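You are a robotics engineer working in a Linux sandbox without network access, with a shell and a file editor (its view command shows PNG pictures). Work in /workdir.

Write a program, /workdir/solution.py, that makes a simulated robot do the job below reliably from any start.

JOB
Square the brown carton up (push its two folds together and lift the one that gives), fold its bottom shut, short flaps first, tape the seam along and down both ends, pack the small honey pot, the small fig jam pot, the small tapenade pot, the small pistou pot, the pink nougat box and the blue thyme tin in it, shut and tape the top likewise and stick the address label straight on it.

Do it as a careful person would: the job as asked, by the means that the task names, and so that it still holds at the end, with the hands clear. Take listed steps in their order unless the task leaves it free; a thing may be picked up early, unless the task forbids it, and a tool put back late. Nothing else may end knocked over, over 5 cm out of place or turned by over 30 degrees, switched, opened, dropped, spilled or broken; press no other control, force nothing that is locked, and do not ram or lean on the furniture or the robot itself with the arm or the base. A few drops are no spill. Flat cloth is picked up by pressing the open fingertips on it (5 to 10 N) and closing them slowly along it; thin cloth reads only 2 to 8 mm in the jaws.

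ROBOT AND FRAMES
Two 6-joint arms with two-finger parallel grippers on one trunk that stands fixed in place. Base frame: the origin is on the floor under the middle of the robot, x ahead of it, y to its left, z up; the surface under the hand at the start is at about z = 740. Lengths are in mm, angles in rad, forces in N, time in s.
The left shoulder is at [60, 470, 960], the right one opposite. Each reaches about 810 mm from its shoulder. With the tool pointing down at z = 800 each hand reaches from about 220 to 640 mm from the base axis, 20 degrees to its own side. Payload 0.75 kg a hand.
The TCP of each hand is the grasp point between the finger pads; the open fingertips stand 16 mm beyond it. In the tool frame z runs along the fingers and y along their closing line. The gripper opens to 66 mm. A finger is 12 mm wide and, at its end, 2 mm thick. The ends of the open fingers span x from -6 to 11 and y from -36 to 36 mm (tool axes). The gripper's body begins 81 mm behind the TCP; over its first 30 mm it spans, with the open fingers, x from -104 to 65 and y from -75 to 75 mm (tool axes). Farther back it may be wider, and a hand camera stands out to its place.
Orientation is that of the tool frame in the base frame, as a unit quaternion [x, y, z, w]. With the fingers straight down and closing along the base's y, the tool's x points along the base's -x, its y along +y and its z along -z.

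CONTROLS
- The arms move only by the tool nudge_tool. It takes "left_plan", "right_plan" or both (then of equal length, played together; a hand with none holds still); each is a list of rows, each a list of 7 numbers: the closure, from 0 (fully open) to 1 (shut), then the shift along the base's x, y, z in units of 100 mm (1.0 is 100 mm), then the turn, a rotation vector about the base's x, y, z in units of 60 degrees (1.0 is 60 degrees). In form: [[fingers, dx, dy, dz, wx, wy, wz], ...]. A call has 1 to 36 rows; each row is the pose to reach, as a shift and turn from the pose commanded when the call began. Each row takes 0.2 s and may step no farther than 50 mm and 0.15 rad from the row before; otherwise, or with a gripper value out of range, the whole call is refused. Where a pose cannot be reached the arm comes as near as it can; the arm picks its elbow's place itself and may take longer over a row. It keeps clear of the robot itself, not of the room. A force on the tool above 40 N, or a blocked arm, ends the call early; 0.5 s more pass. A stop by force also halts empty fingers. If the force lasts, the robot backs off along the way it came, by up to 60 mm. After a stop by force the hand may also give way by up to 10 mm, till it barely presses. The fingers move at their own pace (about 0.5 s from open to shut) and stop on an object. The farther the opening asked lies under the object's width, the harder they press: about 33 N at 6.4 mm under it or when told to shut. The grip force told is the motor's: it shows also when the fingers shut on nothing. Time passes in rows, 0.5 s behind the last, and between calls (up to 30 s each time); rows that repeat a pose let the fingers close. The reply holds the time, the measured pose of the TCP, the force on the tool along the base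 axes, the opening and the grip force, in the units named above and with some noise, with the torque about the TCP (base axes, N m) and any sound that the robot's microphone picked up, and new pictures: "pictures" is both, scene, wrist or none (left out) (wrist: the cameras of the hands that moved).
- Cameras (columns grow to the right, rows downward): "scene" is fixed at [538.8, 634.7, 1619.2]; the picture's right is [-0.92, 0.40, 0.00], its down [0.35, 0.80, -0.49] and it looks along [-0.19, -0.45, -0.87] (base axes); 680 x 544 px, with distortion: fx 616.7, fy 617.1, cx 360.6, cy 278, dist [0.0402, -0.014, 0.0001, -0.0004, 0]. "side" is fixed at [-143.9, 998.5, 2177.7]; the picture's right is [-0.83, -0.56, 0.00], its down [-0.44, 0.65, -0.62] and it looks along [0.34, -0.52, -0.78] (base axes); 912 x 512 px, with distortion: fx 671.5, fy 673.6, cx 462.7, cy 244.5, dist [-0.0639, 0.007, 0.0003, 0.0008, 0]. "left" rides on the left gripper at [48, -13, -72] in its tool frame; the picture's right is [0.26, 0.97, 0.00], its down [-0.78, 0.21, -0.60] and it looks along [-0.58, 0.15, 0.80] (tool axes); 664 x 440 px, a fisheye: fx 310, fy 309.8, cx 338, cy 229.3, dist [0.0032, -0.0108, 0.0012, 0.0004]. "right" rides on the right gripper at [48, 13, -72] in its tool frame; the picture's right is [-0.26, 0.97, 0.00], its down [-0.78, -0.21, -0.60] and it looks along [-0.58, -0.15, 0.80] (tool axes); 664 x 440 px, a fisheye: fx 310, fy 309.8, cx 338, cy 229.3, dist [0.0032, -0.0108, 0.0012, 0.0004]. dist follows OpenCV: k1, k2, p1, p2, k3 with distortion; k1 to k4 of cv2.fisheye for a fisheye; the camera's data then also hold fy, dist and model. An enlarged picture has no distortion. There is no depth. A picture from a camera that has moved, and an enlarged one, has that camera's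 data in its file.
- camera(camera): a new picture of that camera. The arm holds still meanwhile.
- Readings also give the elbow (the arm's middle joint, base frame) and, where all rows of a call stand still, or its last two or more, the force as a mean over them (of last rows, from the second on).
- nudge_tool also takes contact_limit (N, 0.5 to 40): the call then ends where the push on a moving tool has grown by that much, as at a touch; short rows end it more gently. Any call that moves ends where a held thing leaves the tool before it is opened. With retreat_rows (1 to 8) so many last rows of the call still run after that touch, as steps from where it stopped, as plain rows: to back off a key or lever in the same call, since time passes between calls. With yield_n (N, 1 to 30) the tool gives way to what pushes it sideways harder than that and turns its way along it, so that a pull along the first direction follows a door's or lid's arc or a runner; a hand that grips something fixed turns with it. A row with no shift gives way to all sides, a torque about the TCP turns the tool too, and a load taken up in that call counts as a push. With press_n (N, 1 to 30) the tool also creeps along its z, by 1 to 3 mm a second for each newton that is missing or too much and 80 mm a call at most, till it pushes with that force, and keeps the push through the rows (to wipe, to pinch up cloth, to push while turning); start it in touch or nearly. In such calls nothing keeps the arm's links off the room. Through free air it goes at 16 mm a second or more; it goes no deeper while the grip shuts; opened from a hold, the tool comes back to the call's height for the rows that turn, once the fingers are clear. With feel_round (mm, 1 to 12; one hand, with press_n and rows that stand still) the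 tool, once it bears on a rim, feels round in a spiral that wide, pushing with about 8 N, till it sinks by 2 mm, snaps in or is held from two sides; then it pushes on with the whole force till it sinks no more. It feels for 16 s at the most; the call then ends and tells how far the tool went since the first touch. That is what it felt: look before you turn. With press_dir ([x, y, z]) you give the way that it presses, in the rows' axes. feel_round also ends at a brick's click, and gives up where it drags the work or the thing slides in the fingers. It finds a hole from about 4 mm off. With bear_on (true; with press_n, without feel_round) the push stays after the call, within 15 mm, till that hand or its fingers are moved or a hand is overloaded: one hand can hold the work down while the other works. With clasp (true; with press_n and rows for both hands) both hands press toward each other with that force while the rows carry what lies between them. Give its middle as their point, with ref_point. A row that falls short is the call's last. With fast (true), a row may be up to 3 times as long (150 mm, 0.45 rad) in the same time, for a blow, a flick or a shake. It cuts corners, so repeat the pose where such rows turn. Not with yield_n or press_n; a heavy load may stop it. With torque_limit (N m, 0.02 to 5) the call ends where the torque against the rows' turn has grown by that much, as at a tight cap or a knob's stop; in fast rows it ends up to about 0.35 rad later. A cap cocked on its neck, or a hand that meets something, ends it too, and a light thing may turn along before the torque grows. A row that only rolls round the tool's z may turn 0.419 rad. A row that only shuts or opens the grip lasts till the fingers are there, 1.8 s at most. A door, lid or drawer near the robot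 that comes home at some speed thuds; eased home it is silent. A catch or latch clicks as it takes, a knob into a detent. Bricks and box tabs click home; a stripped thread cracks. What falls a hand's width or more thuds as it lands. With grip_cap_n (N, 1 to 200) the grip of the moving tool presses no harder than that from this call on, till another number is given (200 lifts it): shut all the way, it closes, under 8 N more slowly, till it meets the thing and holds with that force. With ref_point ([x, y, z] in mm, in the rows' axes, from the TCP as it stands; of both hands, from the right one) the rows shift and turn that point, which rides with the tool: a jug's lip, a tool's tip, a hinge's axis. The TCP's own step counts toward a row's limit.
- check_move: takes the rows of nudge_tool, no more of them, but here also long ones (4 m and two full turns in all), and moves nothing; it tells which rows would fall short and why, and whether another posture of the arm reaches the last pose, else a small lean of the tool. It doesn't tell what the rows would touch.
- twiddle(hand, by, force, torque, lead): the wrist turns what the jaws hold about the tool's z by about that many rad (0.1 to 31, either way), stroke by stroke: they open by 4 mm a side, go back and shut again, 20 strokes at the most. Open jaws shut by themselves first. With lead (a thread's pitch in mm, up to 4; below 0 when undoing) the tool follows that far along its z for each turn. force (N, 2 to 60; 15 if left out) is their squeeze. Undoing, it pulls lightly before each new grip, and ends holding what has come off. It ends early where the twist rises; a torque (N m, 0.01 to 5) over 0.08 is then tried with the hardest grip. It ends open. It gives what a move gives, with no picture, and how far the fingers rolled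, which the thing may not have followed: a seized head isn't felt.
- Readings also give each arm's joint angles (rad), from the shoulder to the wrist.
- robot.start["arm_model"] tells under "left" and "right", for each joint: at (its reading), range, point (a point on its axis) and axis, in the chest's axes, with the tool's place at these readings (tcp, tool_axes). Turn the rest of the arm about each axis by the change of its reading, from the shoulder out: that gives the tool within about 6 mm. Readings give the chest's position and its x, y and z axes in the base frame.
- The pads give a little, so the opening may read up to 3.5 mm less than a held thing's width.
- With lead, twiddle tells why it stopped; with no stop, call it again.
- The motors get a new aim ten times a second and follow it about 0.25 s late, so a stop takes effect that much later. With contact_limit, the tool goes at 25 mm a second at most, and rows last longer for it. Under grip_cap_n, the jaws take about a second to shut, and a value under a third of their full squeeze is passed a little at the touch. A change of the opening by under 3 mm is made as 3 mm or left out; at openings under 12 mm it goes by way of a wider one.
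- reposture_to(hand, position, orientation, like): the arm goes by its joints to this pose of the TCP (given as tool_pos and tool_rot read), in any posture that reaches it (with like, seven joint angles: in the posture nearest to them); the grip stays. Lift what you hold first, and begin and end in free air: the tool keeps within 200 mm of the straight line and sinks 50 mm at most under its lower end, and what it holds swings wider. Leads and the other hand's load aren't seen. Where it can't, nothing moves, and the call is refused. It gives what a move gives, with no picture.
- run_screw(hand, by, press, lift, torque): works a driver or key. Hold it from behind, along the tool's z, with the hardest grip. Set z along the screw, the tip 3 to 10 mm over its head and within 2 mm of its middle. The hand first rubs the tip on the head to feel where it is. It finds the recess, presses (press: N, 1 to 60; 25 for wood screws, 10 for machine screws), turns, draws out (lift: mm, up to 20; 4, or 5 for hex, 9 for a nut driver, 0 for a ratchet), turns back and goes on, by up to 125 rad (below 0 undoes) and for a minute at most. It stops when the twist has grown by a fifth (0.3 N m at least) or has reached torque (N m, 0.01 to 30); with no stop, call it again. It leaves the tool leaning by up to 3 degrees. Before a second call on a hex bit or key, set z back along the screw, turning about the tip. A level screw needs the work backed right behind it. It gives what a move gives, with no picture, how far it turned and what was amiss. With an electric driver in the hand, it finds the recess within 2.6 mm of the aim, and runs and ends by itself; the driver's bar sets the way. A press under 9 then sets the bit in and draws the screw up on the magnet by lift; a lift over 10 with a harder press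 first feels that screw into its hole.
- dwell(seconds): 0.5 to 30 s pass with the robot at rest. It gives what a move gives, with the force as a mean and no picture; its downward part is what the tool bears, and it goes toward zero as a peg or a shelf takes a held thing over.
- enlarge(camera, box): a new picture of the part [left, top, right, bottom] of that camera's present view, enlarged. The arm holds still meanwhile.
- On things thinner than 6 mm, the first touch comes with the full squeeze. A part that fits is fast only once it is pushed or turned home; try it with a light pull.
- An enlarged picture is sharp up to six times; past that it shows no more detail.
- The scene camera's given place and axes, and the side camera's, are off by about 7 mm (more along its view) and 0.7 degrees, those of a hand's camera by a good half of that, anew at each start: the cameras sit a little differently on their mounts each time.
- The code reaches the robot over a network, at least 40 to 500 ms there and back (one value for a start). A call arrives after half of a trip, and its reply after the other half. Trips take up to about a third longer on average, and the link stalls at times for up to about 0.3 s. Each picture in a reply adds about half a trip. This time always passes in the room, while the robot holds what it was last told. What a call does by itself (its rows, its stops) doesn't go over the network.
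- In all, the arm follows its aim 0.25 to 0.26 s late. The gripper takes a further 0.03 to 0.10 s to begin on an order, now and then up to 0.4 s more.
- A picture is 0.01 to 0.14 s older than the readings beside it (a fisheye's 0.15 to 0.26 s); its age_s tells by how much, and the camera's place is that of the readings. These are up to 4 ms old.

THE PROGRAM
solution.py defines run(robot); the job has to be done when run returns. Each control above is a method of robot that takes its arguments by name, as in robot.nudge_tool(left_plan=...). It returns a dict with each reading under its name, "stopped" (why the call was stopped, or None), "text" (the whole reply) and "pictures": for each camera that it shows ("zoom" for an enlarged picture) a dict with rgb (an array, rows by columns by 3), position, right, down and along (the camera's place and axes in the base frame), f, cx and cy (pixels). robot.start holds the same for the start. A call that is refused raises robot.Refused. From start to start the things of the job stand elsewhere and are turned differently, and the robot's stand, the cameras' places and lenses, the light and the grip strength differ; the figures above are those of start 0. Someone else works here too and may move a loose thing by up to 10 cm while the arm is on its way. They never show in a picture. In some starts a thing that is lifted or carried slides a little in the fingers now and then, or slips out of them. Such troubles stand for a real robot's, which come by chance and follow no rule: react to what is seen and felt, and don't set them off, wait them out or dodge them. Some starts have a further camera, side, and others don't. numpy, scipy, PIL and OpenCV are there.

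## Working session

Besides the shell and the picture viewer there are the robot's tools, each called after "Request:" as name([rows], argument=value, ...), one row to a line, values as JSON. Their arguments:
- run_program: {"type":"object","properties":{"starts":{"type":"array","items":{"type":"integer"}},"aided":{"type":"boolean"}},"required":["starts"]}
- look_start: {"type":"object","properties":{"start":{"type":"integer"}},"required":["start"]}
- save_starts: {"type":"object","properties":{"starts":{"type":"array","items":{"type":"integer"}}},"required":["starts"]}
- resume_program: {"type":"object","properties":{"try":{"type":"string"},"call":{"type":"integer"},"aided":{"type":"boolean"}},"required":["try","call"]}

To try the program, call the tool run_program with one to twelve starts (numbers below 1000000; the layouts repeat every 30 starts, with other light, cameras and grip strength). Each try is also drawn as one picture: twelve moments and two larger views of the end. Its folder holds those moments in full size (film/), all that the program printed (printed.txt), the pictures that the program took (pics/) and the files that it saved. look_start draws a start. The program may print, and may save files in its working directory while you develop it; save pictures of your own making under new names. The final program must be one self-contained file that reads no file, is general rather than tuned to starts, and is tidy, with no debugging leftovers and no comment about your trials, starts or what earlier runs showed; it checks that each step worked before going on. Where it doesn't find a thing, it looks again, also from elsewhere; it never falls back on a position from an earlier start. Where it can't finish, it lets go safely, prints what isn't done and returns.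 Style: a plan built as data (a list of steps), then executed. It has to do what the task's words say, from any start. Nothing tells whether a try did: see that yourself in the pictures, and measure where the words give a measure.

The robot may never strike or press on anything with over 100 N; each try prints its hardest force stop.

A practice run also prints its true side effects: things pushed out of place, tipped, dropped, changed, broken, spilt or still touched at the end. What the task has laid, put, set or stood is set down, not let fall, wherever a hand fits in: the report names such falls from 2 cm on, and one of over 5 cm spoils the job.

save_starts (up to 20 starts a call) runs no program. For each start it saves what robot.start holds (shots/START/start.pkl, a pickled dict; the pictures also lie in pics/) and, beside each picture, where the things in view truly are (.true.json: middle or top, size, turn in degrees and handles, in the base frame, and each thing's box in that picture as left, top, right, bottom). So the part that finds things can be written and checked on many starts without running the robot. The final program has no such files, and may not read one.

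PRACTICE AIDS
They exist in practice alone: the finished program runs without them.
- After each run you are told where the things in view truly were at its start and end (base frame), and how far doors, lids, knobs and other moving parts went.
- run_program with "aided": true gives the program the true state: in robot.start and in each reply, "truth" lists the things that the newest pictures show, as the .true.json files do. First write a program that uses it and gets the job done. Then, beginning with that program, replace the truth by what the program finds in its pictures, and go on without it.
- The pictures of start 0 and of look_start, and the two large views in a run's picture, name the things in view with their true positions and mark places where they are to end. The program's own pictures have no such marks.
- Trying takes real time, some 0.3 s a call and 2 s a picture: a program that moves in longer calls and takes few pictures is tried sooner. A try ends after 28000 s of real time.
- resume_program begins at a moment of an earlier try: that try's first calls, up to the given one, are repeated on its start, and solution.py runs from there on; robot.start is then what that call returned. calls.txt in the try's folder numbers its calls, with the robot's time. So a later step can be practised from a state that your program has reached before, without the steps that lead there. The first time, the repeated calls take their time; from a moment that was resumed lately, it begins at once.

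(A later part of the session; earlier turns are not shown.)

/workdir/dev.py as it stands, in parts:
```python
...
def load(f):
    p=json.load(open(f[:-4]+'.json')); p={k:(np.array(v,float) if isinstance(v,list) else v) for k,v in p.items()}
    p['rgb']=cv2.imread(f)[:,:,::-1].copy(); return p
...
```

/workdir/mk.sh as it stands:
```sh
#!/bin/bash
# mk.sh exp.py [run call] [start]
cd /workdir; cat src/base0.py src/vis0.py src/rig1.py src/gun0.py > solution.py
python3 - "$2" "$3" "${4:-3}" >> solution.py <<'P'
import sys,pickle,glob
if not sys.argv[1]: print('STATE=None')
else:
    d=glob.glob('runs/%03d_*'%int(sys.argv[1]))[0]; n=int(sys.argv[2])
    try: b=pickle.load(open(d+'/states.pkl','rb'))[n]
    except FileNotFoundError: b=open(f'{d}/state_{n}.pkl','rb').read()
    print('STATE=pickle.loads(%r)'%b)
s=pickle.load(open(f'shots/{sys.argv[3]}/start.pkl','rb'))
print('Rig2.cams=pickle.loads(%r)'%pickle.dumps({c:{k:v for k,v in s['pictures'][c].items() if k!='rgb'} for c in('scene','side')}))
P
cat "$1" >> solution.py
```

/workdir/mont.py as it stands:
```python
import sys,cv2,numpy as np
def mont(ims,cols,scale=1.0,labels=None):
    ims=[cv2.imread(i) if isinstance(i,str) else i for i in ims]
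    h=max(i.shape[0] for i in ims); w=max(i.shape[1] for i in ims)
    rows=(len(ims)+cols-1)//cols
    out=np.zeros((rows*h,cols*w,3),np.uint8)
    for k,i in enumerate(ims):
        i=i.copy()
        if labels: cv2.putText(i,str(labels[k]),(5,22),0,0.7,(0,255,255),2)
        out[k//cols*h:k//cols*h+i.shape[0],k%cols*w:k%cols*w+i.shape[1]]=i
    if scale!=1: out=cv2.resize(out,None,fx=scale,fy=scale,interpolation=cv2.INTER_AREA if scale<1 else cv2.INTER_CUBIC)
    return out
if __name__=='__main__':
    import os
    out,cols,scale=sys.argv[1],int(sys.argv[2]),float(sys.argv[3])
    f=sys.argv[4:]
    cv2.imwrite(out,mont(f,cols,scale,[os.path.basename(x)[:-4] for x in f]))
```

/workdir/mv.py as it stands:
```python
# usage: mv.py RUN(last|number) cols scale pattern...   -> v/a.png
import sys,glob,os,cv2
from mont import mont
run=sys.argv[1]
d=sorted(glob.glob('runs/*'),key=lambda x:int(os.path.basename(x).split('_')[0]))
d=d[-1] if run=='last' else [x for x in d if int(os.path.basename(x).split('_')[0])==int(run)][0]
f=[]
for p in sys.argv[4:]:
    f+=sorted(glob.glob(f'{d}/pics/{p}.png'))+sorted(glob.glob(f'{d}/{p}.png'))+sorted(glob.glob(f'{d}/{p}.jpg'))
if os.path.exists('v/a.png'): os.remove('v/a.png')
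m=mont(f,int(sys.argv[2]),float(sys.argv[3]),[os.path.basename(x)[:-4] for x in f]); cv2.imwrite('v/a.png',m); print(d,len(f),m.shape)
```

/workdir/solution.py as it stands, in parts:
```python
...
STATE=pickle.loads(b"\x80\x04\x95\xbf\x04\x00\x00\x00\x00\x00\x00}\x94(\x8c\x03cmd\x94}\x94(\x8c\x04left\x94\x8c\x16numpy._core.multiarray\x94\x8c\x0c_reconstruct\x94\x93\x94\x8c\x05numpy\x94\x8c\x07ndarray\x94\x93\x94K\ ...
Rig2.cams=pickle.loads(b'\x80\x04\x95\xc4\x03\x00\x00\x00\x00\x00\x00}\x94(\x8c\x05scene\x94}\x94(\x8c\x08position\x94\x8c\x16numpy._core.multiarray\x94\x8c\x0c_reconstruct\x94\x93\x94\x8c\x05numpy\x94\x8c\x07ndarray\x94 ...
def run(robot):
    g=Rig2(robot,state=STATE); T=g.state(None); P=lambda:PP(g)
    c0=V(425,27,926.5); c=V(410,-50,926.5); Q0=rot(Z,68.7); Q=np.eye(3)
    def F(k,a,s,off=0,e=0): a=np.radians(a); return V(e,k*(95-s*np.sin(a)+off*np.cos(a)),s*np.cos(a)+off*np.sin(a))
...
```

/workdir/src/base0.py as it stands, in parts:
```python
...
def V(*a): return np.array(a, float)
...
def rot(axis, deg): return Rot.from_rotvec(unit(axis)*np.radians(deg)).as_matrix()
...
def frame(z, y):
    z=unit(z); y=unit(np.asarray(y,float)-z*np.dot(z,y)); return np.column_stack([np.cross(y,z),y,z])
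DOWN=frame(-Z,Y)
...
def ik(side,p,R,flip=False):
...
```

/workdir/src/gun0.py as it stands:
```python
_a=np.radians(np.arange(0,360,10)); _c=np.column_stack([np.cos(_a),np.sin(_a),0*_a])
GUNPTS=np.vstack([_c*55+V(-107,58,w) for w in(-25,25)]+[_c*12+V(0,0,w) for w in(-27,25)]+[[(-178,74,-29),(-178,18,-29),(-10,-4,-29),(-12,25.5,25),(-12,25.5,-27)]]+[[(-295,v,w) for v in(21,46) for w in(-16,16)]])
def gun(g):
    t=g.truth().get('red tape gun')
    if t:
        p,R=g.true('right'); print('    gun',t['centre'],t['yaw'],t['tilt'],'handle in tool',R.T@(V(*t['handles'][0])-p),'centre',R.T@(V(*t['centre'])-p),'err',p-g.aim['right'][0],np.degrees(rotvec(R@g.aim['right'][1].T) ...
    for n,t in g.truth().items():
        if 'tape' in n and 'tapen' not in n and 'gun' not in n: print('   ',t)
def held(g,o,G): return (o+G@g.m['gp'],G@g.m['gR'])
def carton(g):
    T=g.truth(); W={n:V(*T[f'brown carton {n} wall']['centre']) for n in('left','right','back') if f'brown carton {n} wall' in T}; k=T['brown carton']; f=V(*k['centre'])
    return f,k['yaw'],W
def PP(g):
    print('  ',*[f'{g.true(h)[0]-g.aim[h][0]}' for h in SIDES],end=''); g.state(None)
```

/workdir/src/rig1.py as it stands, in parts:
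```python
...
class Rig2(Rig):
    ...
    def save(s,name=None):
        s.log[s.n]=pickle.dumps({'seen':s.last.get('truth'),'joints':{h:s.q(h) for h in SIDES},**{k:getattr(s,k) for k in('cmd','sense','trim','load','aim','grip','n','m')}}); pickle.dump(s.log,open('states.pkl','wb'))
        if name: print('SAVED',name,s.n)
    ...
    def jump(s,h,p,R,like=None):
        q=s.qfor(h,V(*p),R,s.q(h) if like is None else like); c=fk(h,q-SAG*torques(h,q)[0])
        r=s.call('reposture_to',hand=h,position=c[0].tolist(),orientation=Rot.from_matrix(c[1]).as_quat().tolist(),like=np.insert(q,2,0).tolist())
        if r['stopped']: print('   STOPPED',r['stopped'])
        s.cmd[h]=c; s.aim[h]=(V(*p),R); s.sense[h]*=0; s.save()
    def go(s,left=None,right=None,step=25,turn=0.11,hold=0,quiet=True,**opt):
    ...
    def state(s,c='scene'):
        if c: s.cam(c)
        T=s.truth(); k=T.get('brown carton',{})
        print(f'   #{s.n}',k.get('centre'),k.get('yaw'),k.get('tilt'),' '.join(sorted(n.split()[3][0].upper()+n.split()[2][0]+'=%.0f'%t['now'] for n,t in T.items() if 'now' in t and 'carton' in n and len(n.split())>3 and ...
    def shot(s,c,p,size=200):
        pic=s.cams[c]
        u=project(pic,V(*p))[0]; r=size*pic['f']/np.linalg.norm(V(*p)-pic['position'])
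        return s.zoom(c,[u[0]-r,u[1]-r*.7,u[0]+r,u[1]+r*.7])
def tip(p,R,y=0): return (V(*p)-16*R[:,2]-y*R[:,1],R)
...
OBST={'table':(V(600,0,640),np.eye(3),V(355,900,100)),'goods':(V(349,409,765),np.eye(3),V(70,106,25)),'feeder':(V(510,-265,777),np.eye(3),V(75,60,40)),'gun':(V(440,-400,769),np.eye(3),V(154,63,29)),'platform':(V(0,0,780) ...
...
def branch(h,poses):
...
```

View /workdir/v/a.png

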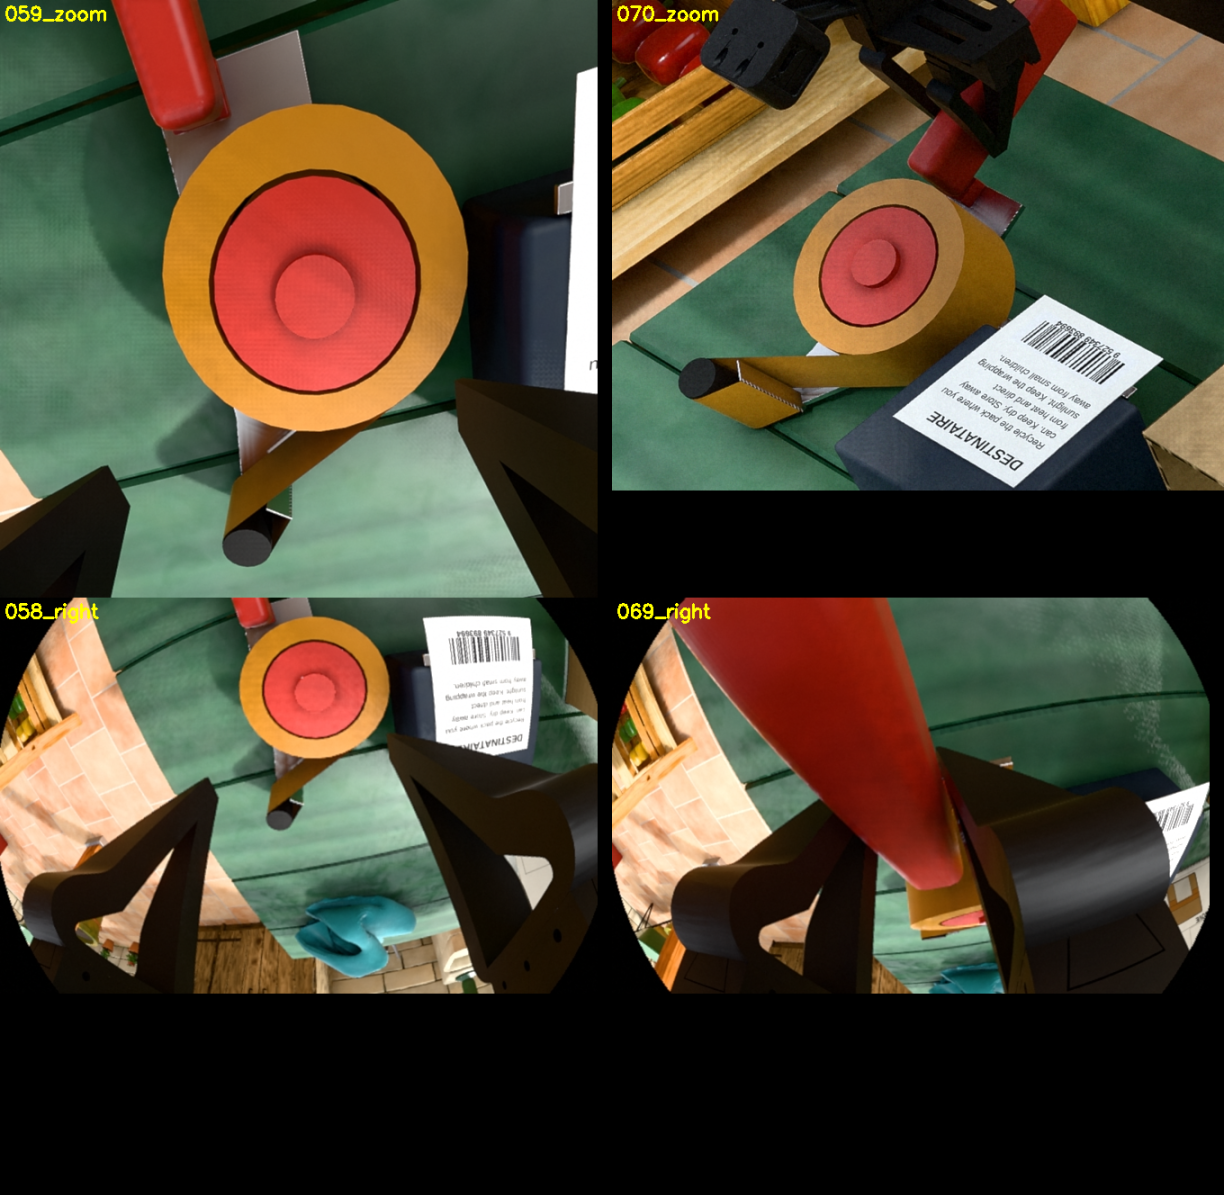

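```bash
cd /workdir && cat > exp/e20.py <<'E'
def run(robot):
    g=Rig2(robot,state=STATE); T=g.state(None); P=lambda:PP(g)
    c=V(401.5,-52,926.5)
    def F(k,a,s,off=0,e=0): a=np.radians(a); return c+V(e,k*(95-s*np.sin(a)+off*np.cos(a)),s*np.cos(a)+off*np.sin(a))
    RH=frame(-Z,X)
    if RH[1,0]>0: RH=frame(-Z,-X)
    H=lambda z,y=-22: (*tip(c+V(0,y,z),RH),0)
    g.jump('right',*H(130)[:2],branch('right',[H(130),H(0)])); g.go(right=[H(60)]); g.go(right=H(-10),step=10); P()
    R0=frame(np.sin(1.3)*X-np.cos(1.3)*Z,Y)
    if R0[2,0]<0: R0=frame(R0[:,2],-Y)
    def Rp(k,a,back=0,grip=1): R=rot(X,a*k)@R0; return (*tip(F(k,a,70,0,-66)-back*R[:,2],R),grip)
    g.jump('left',*Rp(1,0,60)[:2],branch('left',[Rp(1,0,60)]+[Rp(1,a) for a in(0,40,78)]))
    g.go(left=[Rp(1,0,55,.5),Rp(1,0,0,.5)]); g.go(left=Rp(1,0),hold=2); P()
    g.go(left=[Rp(1,a) for a in(15,30,45,60,80)],step=10); P()
    g.go(left=[Rp(1,a) for a in(60,42)],step=10); g.go(left=Rp(1,42,0,.6),hold=2); g.go(left=Rp(1,42,60,.6)); P()
    RL=frame(-np.sin(1.05)*Y-np.cos(1.05)*Z,X)
    if RL[2,0]<0: RL=frame(RL[:,2],-X)
    L=lambda y,z,x=10: (*tip(c+V(x,y,z),RL),0)
    g.go(left=(g.aim['left'][0]+V(0,90,50),None))
    g.jump('left',*L(110,130)[:2],branch('left',[L(110,130),L(60,70),L(-15,0)]))
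    g.go(right=[H(5,-35),H(60,-45),H(130,-60)]); P()
    g.jump('right',*Rp(-1,0,60)[:2],branch('right',[Rp(-1,0,60)]+[Rp(-1,a) for a in(0,40,78)]))
    g.go(right=[Rp(-1,0,55,.5),Rp(-1,0,0,.5)]); g.go(right=Rp(-1,0),hold=2); P()
    g.go(right=[Rp(-1,a) for a in(15,30,45,60,80)],step=10); P()
    g.go(left=[L(75,90),L(50,62)]); g.state()
    g.go(left=[L(20,45),L(-15,26)],step=10); P()
    g.go(left=L(-15,12),step=8); P()
    g.go(right=Rp(-1,80,0,.85),hold=2); g.go(right=Rp(-1,80,60,.85)); P()
    for z in (0,-10): g.go(left=L(-15,z),step=5,hold=1); P()
    g.shot('scene',c,170); g.save('shut'); print(carton(g))
    OBST.pop('gun')
    o=V(581.5,-450.5,769); g.m['gp']=V(-188,33.5,-5); g.m['gR']=DOWN
    g.go(right=(g.aim['right'][0]+V(0,-120,40),None))
    p,R=held(g,o,np.eye(3)); g.jump('right',p+120*Z,R,ik('right',p,R))
    g.go(right=[(p+50*Z,R,.3),(p,R,.3)],step=15); g.go(right=(p,R,1),hold=3); gun(g)
    def W(th,ph,yaw,dz=0,dy=0):
        G=rot(Z,yaw)@rot(Y,ph)@rot(X,th); z=740-(GUNPTS@G.T)[:,2].min()+dz
        return held(g,V(o[0]-10,o[1]+dy,z),G)
    g.go(right=[W(8,3,0),W(16,6,0),W(30,10,-3),W(45,15,-6),W(60,22,-10),W(70,30,-14)],step=10,turn=.07)
    g.load['right']=(.4,V(-75,15,5))
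    g.go(right=W(75,35,-14,100),step=10,hold=2); g.state(); gun(g); g.save('gun')
E
./mk.sh exp/e20.py 40 93 && python3 dry.py
```

```text
Traceback (most recent call last):
  File "/workdir/dry.py", line 28, in <module>
    with contextlib.redirect_stdout(b): M=Mock(); run(M)
                                                  ~~~^^^
  File "<string>", line 279, in run
  File "<string>", line 252, in branch
  File "<string>", line 162, in near_ik
  File "<string>", line 162, in <lambda>
TypeError: unsupported operand type(s) for -: 'float' and 'NoneType'
```

```bash
cd /workdir && python3 - <<'P'
s=open('exp/e20.py').read()
s=s.replace("H=lambda z,y=-22: (*tip(c+V(0,y,z),RH),0)","H=lambda z,y=-22: (*tip(c+V(0,y,z),rot(X,max(0,z-60)*.2)@RH),0)")
open('exp/e20.py','w').write(s)
P
./mk.sh exp/e20.py 40 93 && python3 dry.py
```

```text
dry ok, 71 s
DRY branch right margin 0.58 [[45.0, 28.0, 49.0, 10.0, 93.0, -43.0], [49.0, 36.0, 59.0, 0.0, 85.0, -41.0]]
DRY branch left margin 0.52 [[89.0, 22.0, 98.0, -77.0, 81.0, -62.0], [83.0, 56.0, 58.0, -84.0, 96.0, -144.0]]
DRY branch left margin 0.69 [[33.0, 13.0, 91.0, 63.0, 55.0, 93.0], [45.0, 37.0, 80.0, 74.0, 40.0, 84.0]]
DRY branch right margin 0.58 [[88.0, 5.0, 123.0, -79.0, 79.0, -54.0], [81.0, 39.0, 94.0, -83.0, 93.0, -125.0]]
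```

Request:
resume_program(try="runs/040_start3", call=93, aided=true)

```text
start 3: the program ran to its end; ended at 255 s after 33 calls; force stops 2, the hardest at 43 N; side effects: pc carton is still touched; pc gun is still touched; picture: runs/041_start3/film.png
truly, at the start (base frame, mm): brown carton middle [440.0, 125.0, 742.0], turned -90.0 degrees; small honey pot middle [395.0, 328.0, 769.0], turned -179.0 degrees; brown carton inside top [400.0, 125.0, 838.0], turned -90.0 degrees; small fig jam pot middle [307.0, 326.0, 769.0], turned -179.0 degrees; small tapenade pot middle [393.0, 410.0, 769.0], turned -179.0 degrees; small pistou pot middle [305.0, 408.0, 769.0], turned -179.0 degrees; pink nougat box middle [392.0, 492.0, 762.0], turned -179.0 degrees; blue thyme tin middle [304.0, 490.0, 765.0], turned -179.0 degrees; address label middle [492.0, -265.0, 815.0], turned -90.0 degrees; brown carton back bottom flap middle [346.0, -65.0, 752.0], turned to 0.0 degrees (shut 90.0, open 0.0); brown carton back wall middle [440.0, -65.0, 752.0], turned to 178.0 degrees (shut 90.0, open 0.0); brown carton left bottom flap middle [350.0, 135.0, 749.0], turned to 0.0 degrees (shut 90.0, open 0.0); brown carton front bottom flap middle [346.0, 125.0, 742.0], turned to 0.0 degrees (shut 90.0, open 0.0); brown carton left wall middle [440.0, 135.0, 749.0], turned to 2.0 degrees (shut 90.0, open 0.0); preserves board middle [349.0, 409.0, 744.0], turned -179.0 degrees; brown carton back top flap middle [534.0, -65.0, 752.0], turned to 0.0 degrees (shut 90.0, open 0.0)
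truly, at the end (base frame, mm): brown carton middle [421.0, -66.0, 960.0], turned -146.0 degrees; small honey pot middle [395.0, 328.0, 769.0], turned -179.0 degrees; brown carton inside top [478.0, -150.0, 940.0], turned -146.0 degrees; small fig jam pot middle [307.0, 326.0, 769.0], turned -179.0 degrees; small tapenade pot middle [393.0, 410.0, 769.0], turned -179.0 degrees; small pistou pot middle [305.0, 408.0, 769.0], turned -179.0 degrees; pink nougat box middle [392.0, 492.0, 762.0], turned -179.0 degrees; blue thyme tin middle [304.0, 490.0, 765.0], turned -179.0 degrees; address label middle [492.0, -266.0, 815.0], turned -90.0 degrees; red tape gun middle [489.0, -412.0, 979.0], turned -12.0 degrees; brown carton front bottom flap middle [461.0, -123.0, 1015.0], turned to 35.7 degrees (shut 90.0, open 0.0); brown carton front top flap middle [390.0, -23.0, 883.0], turned to -1.1 degrees (shut 90.0, open 0.0); brown carton left bottom flap middle [526.0, -119.0, 943.0], turned to 87.6 degrees (shut 90.0, open 0.0); brown carton left wall middle [553.0, -73.0, 906.0], turned to 89.0 degrees (shut 90.0, open 0.0); brown carton right bottom flap middle [431.0, -188.0, 945.0], turned to 85.1 degrees (shut 90.0, open 0.0); brown carton right wall middle [376.0, -194.0, 908.0], turned to 89.0 degrees (shut 90.0, open 0.0)
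truly, parts that move: brown carton back bottom flap turns from 90 (shut) to 0 (open) degrees: 0 at the start, -2.3 to 0 on the way, -2.3 at the end; brown carton back wall turns from 90 (shut) to 0 (open) degrees: 178 at the start, 89.8 to 178 on the way, 90.8 at the end; brown carton left bottom flap turns from 90 (shut) to 0 (open) degrees: 0 at the start, 0 to 96.5 on the way, 87.6 at the end; brown carton front bottom flap turns from 90 (shut) to 0 (open) degrees: 0 at the start, -1.5 to 75.1 on the way, 35.7 at the end; brown carton left wall turns from 90 (shut) to 0 (open) degrees: 2 at the start, 2 to 90.2 on the way, 89 at the end; brown carton back top flap turns from 90 (shut) to 0 (open) degrees: 0 at the start, 0 to 0 on the way, 0 at the end; brown carton right bottom flap turns from 90 (shut) to 0 (open) degrees: 66.8 at the start, 66.5 to 96 on the way, 85.1 at the end; brown carton right wall turns from 90 (shut) to 0 (open) degrees: 90.2 at the start, 87.9 to 90.2 on the way, 89 at the end
, [83.0, 56.0, 58.0, -84.0, 96.0, -144.0]]
   [0.9 0.1 0.1] [ 1.2 -0.2  1.4]   #99 [404.0, 44.0, 881.0] -180.0 90 Bl=95 Br=95 Wb=92 Wl=88 Wr=88
   [1.2 0.4 5.1] [ 1.3 -1.2  1.1]   #100 [404.0, 44.0, 881.0] 180.0 90 Bf=75 Bl=96 Br=96 Wb=92 Wl=88 Wr=88
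   [-1.7 -0.3  0.1] [ 1.1 -1.1  0.6]   #103 [404.0, 44.0, 881.0] -180.0 90 Bf=38 Bl=96 Br=96 Wb=92 Wl=88 Wr=88
DRY branch left margin 0.69 [[33.0, 13.0, 91.0, 63.0, 55.0, 93.0], [45.0, 37.0, 80.0, 74.0, 40.0, 84.0]]
   [-1.7 -1.5  6.9] [ 0.8 -0.1  1. ]   #106 [403.0, 38.0, 881.0] 180.0 90 Bf=36 Bl=88 Br=85 Wb=91 Wl=89 Wr=89
DRY branch right margin 0.58 [[88.0, 5.0, 123.0, -79.0, 79.0, -54.0], [81.0, 39.0, 94.0, -83.0, 93.0, -125.0]]
   [-1.6 -1.4  6. ] [ 0.5 -0.1 -0.1]   #109 [363.0, 2.0, 881.0] -170.0 90 Bb=-2 Bf=36 Bl=88 Br=85 Wb=91 Wl=89 Wr=89
   [-1.4 -1.   5.5] [-1.4  2.9 12.7]   #110 [365.0, 11.0, 881.0] -171.0 90 Bb=-1 Bf=31 Bl=88 Br=84 Wb=91 Wr=89
   #112 [365.0, 12.0, 881.0] -171.0 90 Bb=-1 Bf=31 Bl=88 Br=84 Wb=91 Wl=89 Wr=89
   STOPPED stopped in row 8 (left hand): the force on the tool passed its limit at 40 N (the readings are from after the stop); the commanded pose is now the measured one
   [0. 0. 0.] [11.5 -9.  12.2]   #113 [391.0, -13.0, 881.0] 179.0 90 Bb=-1 Bf=31 Bl=88 Br=84 Wb=91 Wl=89 Wr=89
   [23.7 21.  41.7] [ 13.4 -12.6  11.5]   #114 [393.0, -14.0, 881.0] 179.0 91 Bb=-1 Bf=32 Bl=89 Br=83 Wb=92 Wl=88 Wr=88
   [15.7 14.8 41.3] [ 57.1 -44.    9.9]   #116 [385.0, -18.0, 882.0] -179.0 91 Bb=-1 Bf=33 Bl=87 Br=85 Wb=91 Wl=89 Wr=89
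   [15.2 14.3 53. ] [ 56.4 -44.5   9.4]   #117 [384.0, -18.0, 882.0] -180.0 91 Bb=-1 Bf=34 Bl=87 Br=85 Wb=91 Wl=89 Wr=89
   STOPPED stopped in row 2 (left hand): the force on the tool passed its limit at 43 N (the readings are from after the stop); the commanded pose is now the measured one
   [0. 0. 0.] [ 56.  -45.4  11. ]   #118 [384.0, -18.0, 882.0] -180.0 91 Bb=-1 Bf=33 Bl=87 Br=85 Wb=91 Wl=89 Wr=89
SAVED shut 119
(array([384., -18., 882.]), -180.0, {'left': array([ 491., -114.,  880.]), 'right': array([ 277., -115.,  879.]), 'back': array([ 384., -211.,  878.])})
    gun [440.0, -400.0, 769.0] 0.0 0 handle in tool [46.4 -0.7 -6. ] centre [-46.5  17.5  -5.7] err [-0.  -0.4 -0.8] [-0.1 -0.2 -0.1] [-5.2 -2.   2.3] 21.8
   #126 [421.0, -66.0, 960.0] -146.0 124 Bf=36 Bl=88 Br=85 Tf=-1 Wl=89 Wr=89
    gun [489.0, -412.0, 979.0] -12.0 78 handle in tool [47.   0.5 -3.4] centre [-46.8  18.   -1.9] err [-1.8  0.9 -0.2] [ 0.1 -0.9  0.7] [-1.  -0.4 -9.3] 21.8
SAVED gun 126
```

```bash
cd /workdir && python3 mv.py 41 3 0.6 '*' && ls runs/041_start3/pics runs/041_start3/film; sed -n 1,200p runs/041_start3/calls.txt | cut -c1-110 | sed -n '94,112p'; python3 - <<'P'
import pickle
s=pickle.load(open('/workdir/shots/3/start.pkl','rb'))
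print(s['text'][:1500] if 'text' in s else s.keys()); print(s['arm_model']['left'])
P
```

```text
runs/041_start3 5 (1200, 2304, 3)
runs/041_start3/film:
00_162s.png
01_170s.png
02_180s.png
03_180s.png
04_190s.png
05_201s.png
06_214s.png
07_224s.png
08_238s.png
09_251s.png
10_255s.png
11_255s.png

runs/041_start3/pics:
131_scene.json
131_scene.png
153_scene.json
153_scene.png
160_zoom.json
160_zoom.png
169_scene.json
169_scene.png
94 183.9 s reposture_to
95 185.4 s nudge_tool
96 187.7 s nudge_tool
97 190.3 s reposture_to
98 192.0 s nudge_tool
99 193.5 s nudge_tool
100 197.6 s nudge_tool
101 199.9 s nudge_tool
102 201.5 s nudge_tool
103 202.9 s nudge_tool
104 204.8 s nudge_tool
105 208.7 s reposture_to
106 211.0 s nudge_tool
107 213.8 s reposture_to
108 215.6 s nudge_tool
109 217.1 s nudge_tool
110 221.3 s nudge_tool
111 223.3 s nudge_tool
112 223.7 s camera
clock: 0.0
left_tool_pos: [339.2, 449.0, 1016.9]
left_tool_rot: [0.001, 1.0, 0.001, -0.009]
left_ft_force: [-0.9, 0.1, 1.1]
left_ft_torque: [-0.01, -0.01, 0.01]
left_finger_gap: 66.0
left_grasp_force: 0.1
left_joint angles: [0.075, -0.237, 0.0, 1.972, 0.0, 1.426, 0.072]
left_elbow: [47.9, 470.8, 1266.0]
right_tool_pos: [350.5, 11.3, 959.8]
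right_tool_rot: [-0.004, 1.0, -0.011, -0.007]
right_ft_force: [1.8, 2.2, 1.3]
right_ft_torque: [-0.05, 0.04, 0.04]
right_finger_gap: 66.0
right_grasp_force: 0.0
right_joint angles: [1.028, 0.916, 0.0, 0.438, 0.002, 1.812, 1.019]
right_elbow: [201.9, -235.0, 1094.9]
chest position: [-0.1, -0.1, 960.0]
chest axes: [[1.0, -0.0004, 0.0], [0.0004, 1.0, 0.0], [0.0, 0.0, 1.0]]
{'at': [0.07435, -0.23754, 0.0, 1.97222, 0.00035, 1.42593, 0.07226], 'range': [[-3.05433, 3.05433], [-1.81514, 1.22173], [0.0, 0.0], [0.03491, 3.10669], [-3.05433, 3.05433], [-1.8326, 2.19911], [-3.05433, 3.05433]], 'point': [[60.0, 470.0, -48.0], [60.0, 470.0, 0.0], [60.0, 470.0, 0.0], [47.3, 470.9, 305.6], [244.1, 456.3, 273.0], [342.5, 449.0, 256.6], [340.5, 449.1, 151.9]], 'axis': [[0.0, 0.0, -1.0], [0.0742, 0.9972, 0.0], [0.0, 0.0, 0.0], [0.0742, 0.9972, 0.0], [-0.9839, 0.0732, 0.1632], [0.0742, 0.9972, -0.0003], [0.0189, -0.0011, 0.9998]], 'slides': [False, False, False, False, False, False, False], 'tcp': [338.8, 449.2, 56.9], 'tool_axes': [[-0.9998, 0.0012, 0.0181], [0.0013, 1.0, 0.001], [-0.0181, 0.0011, -0.9998]]}
```

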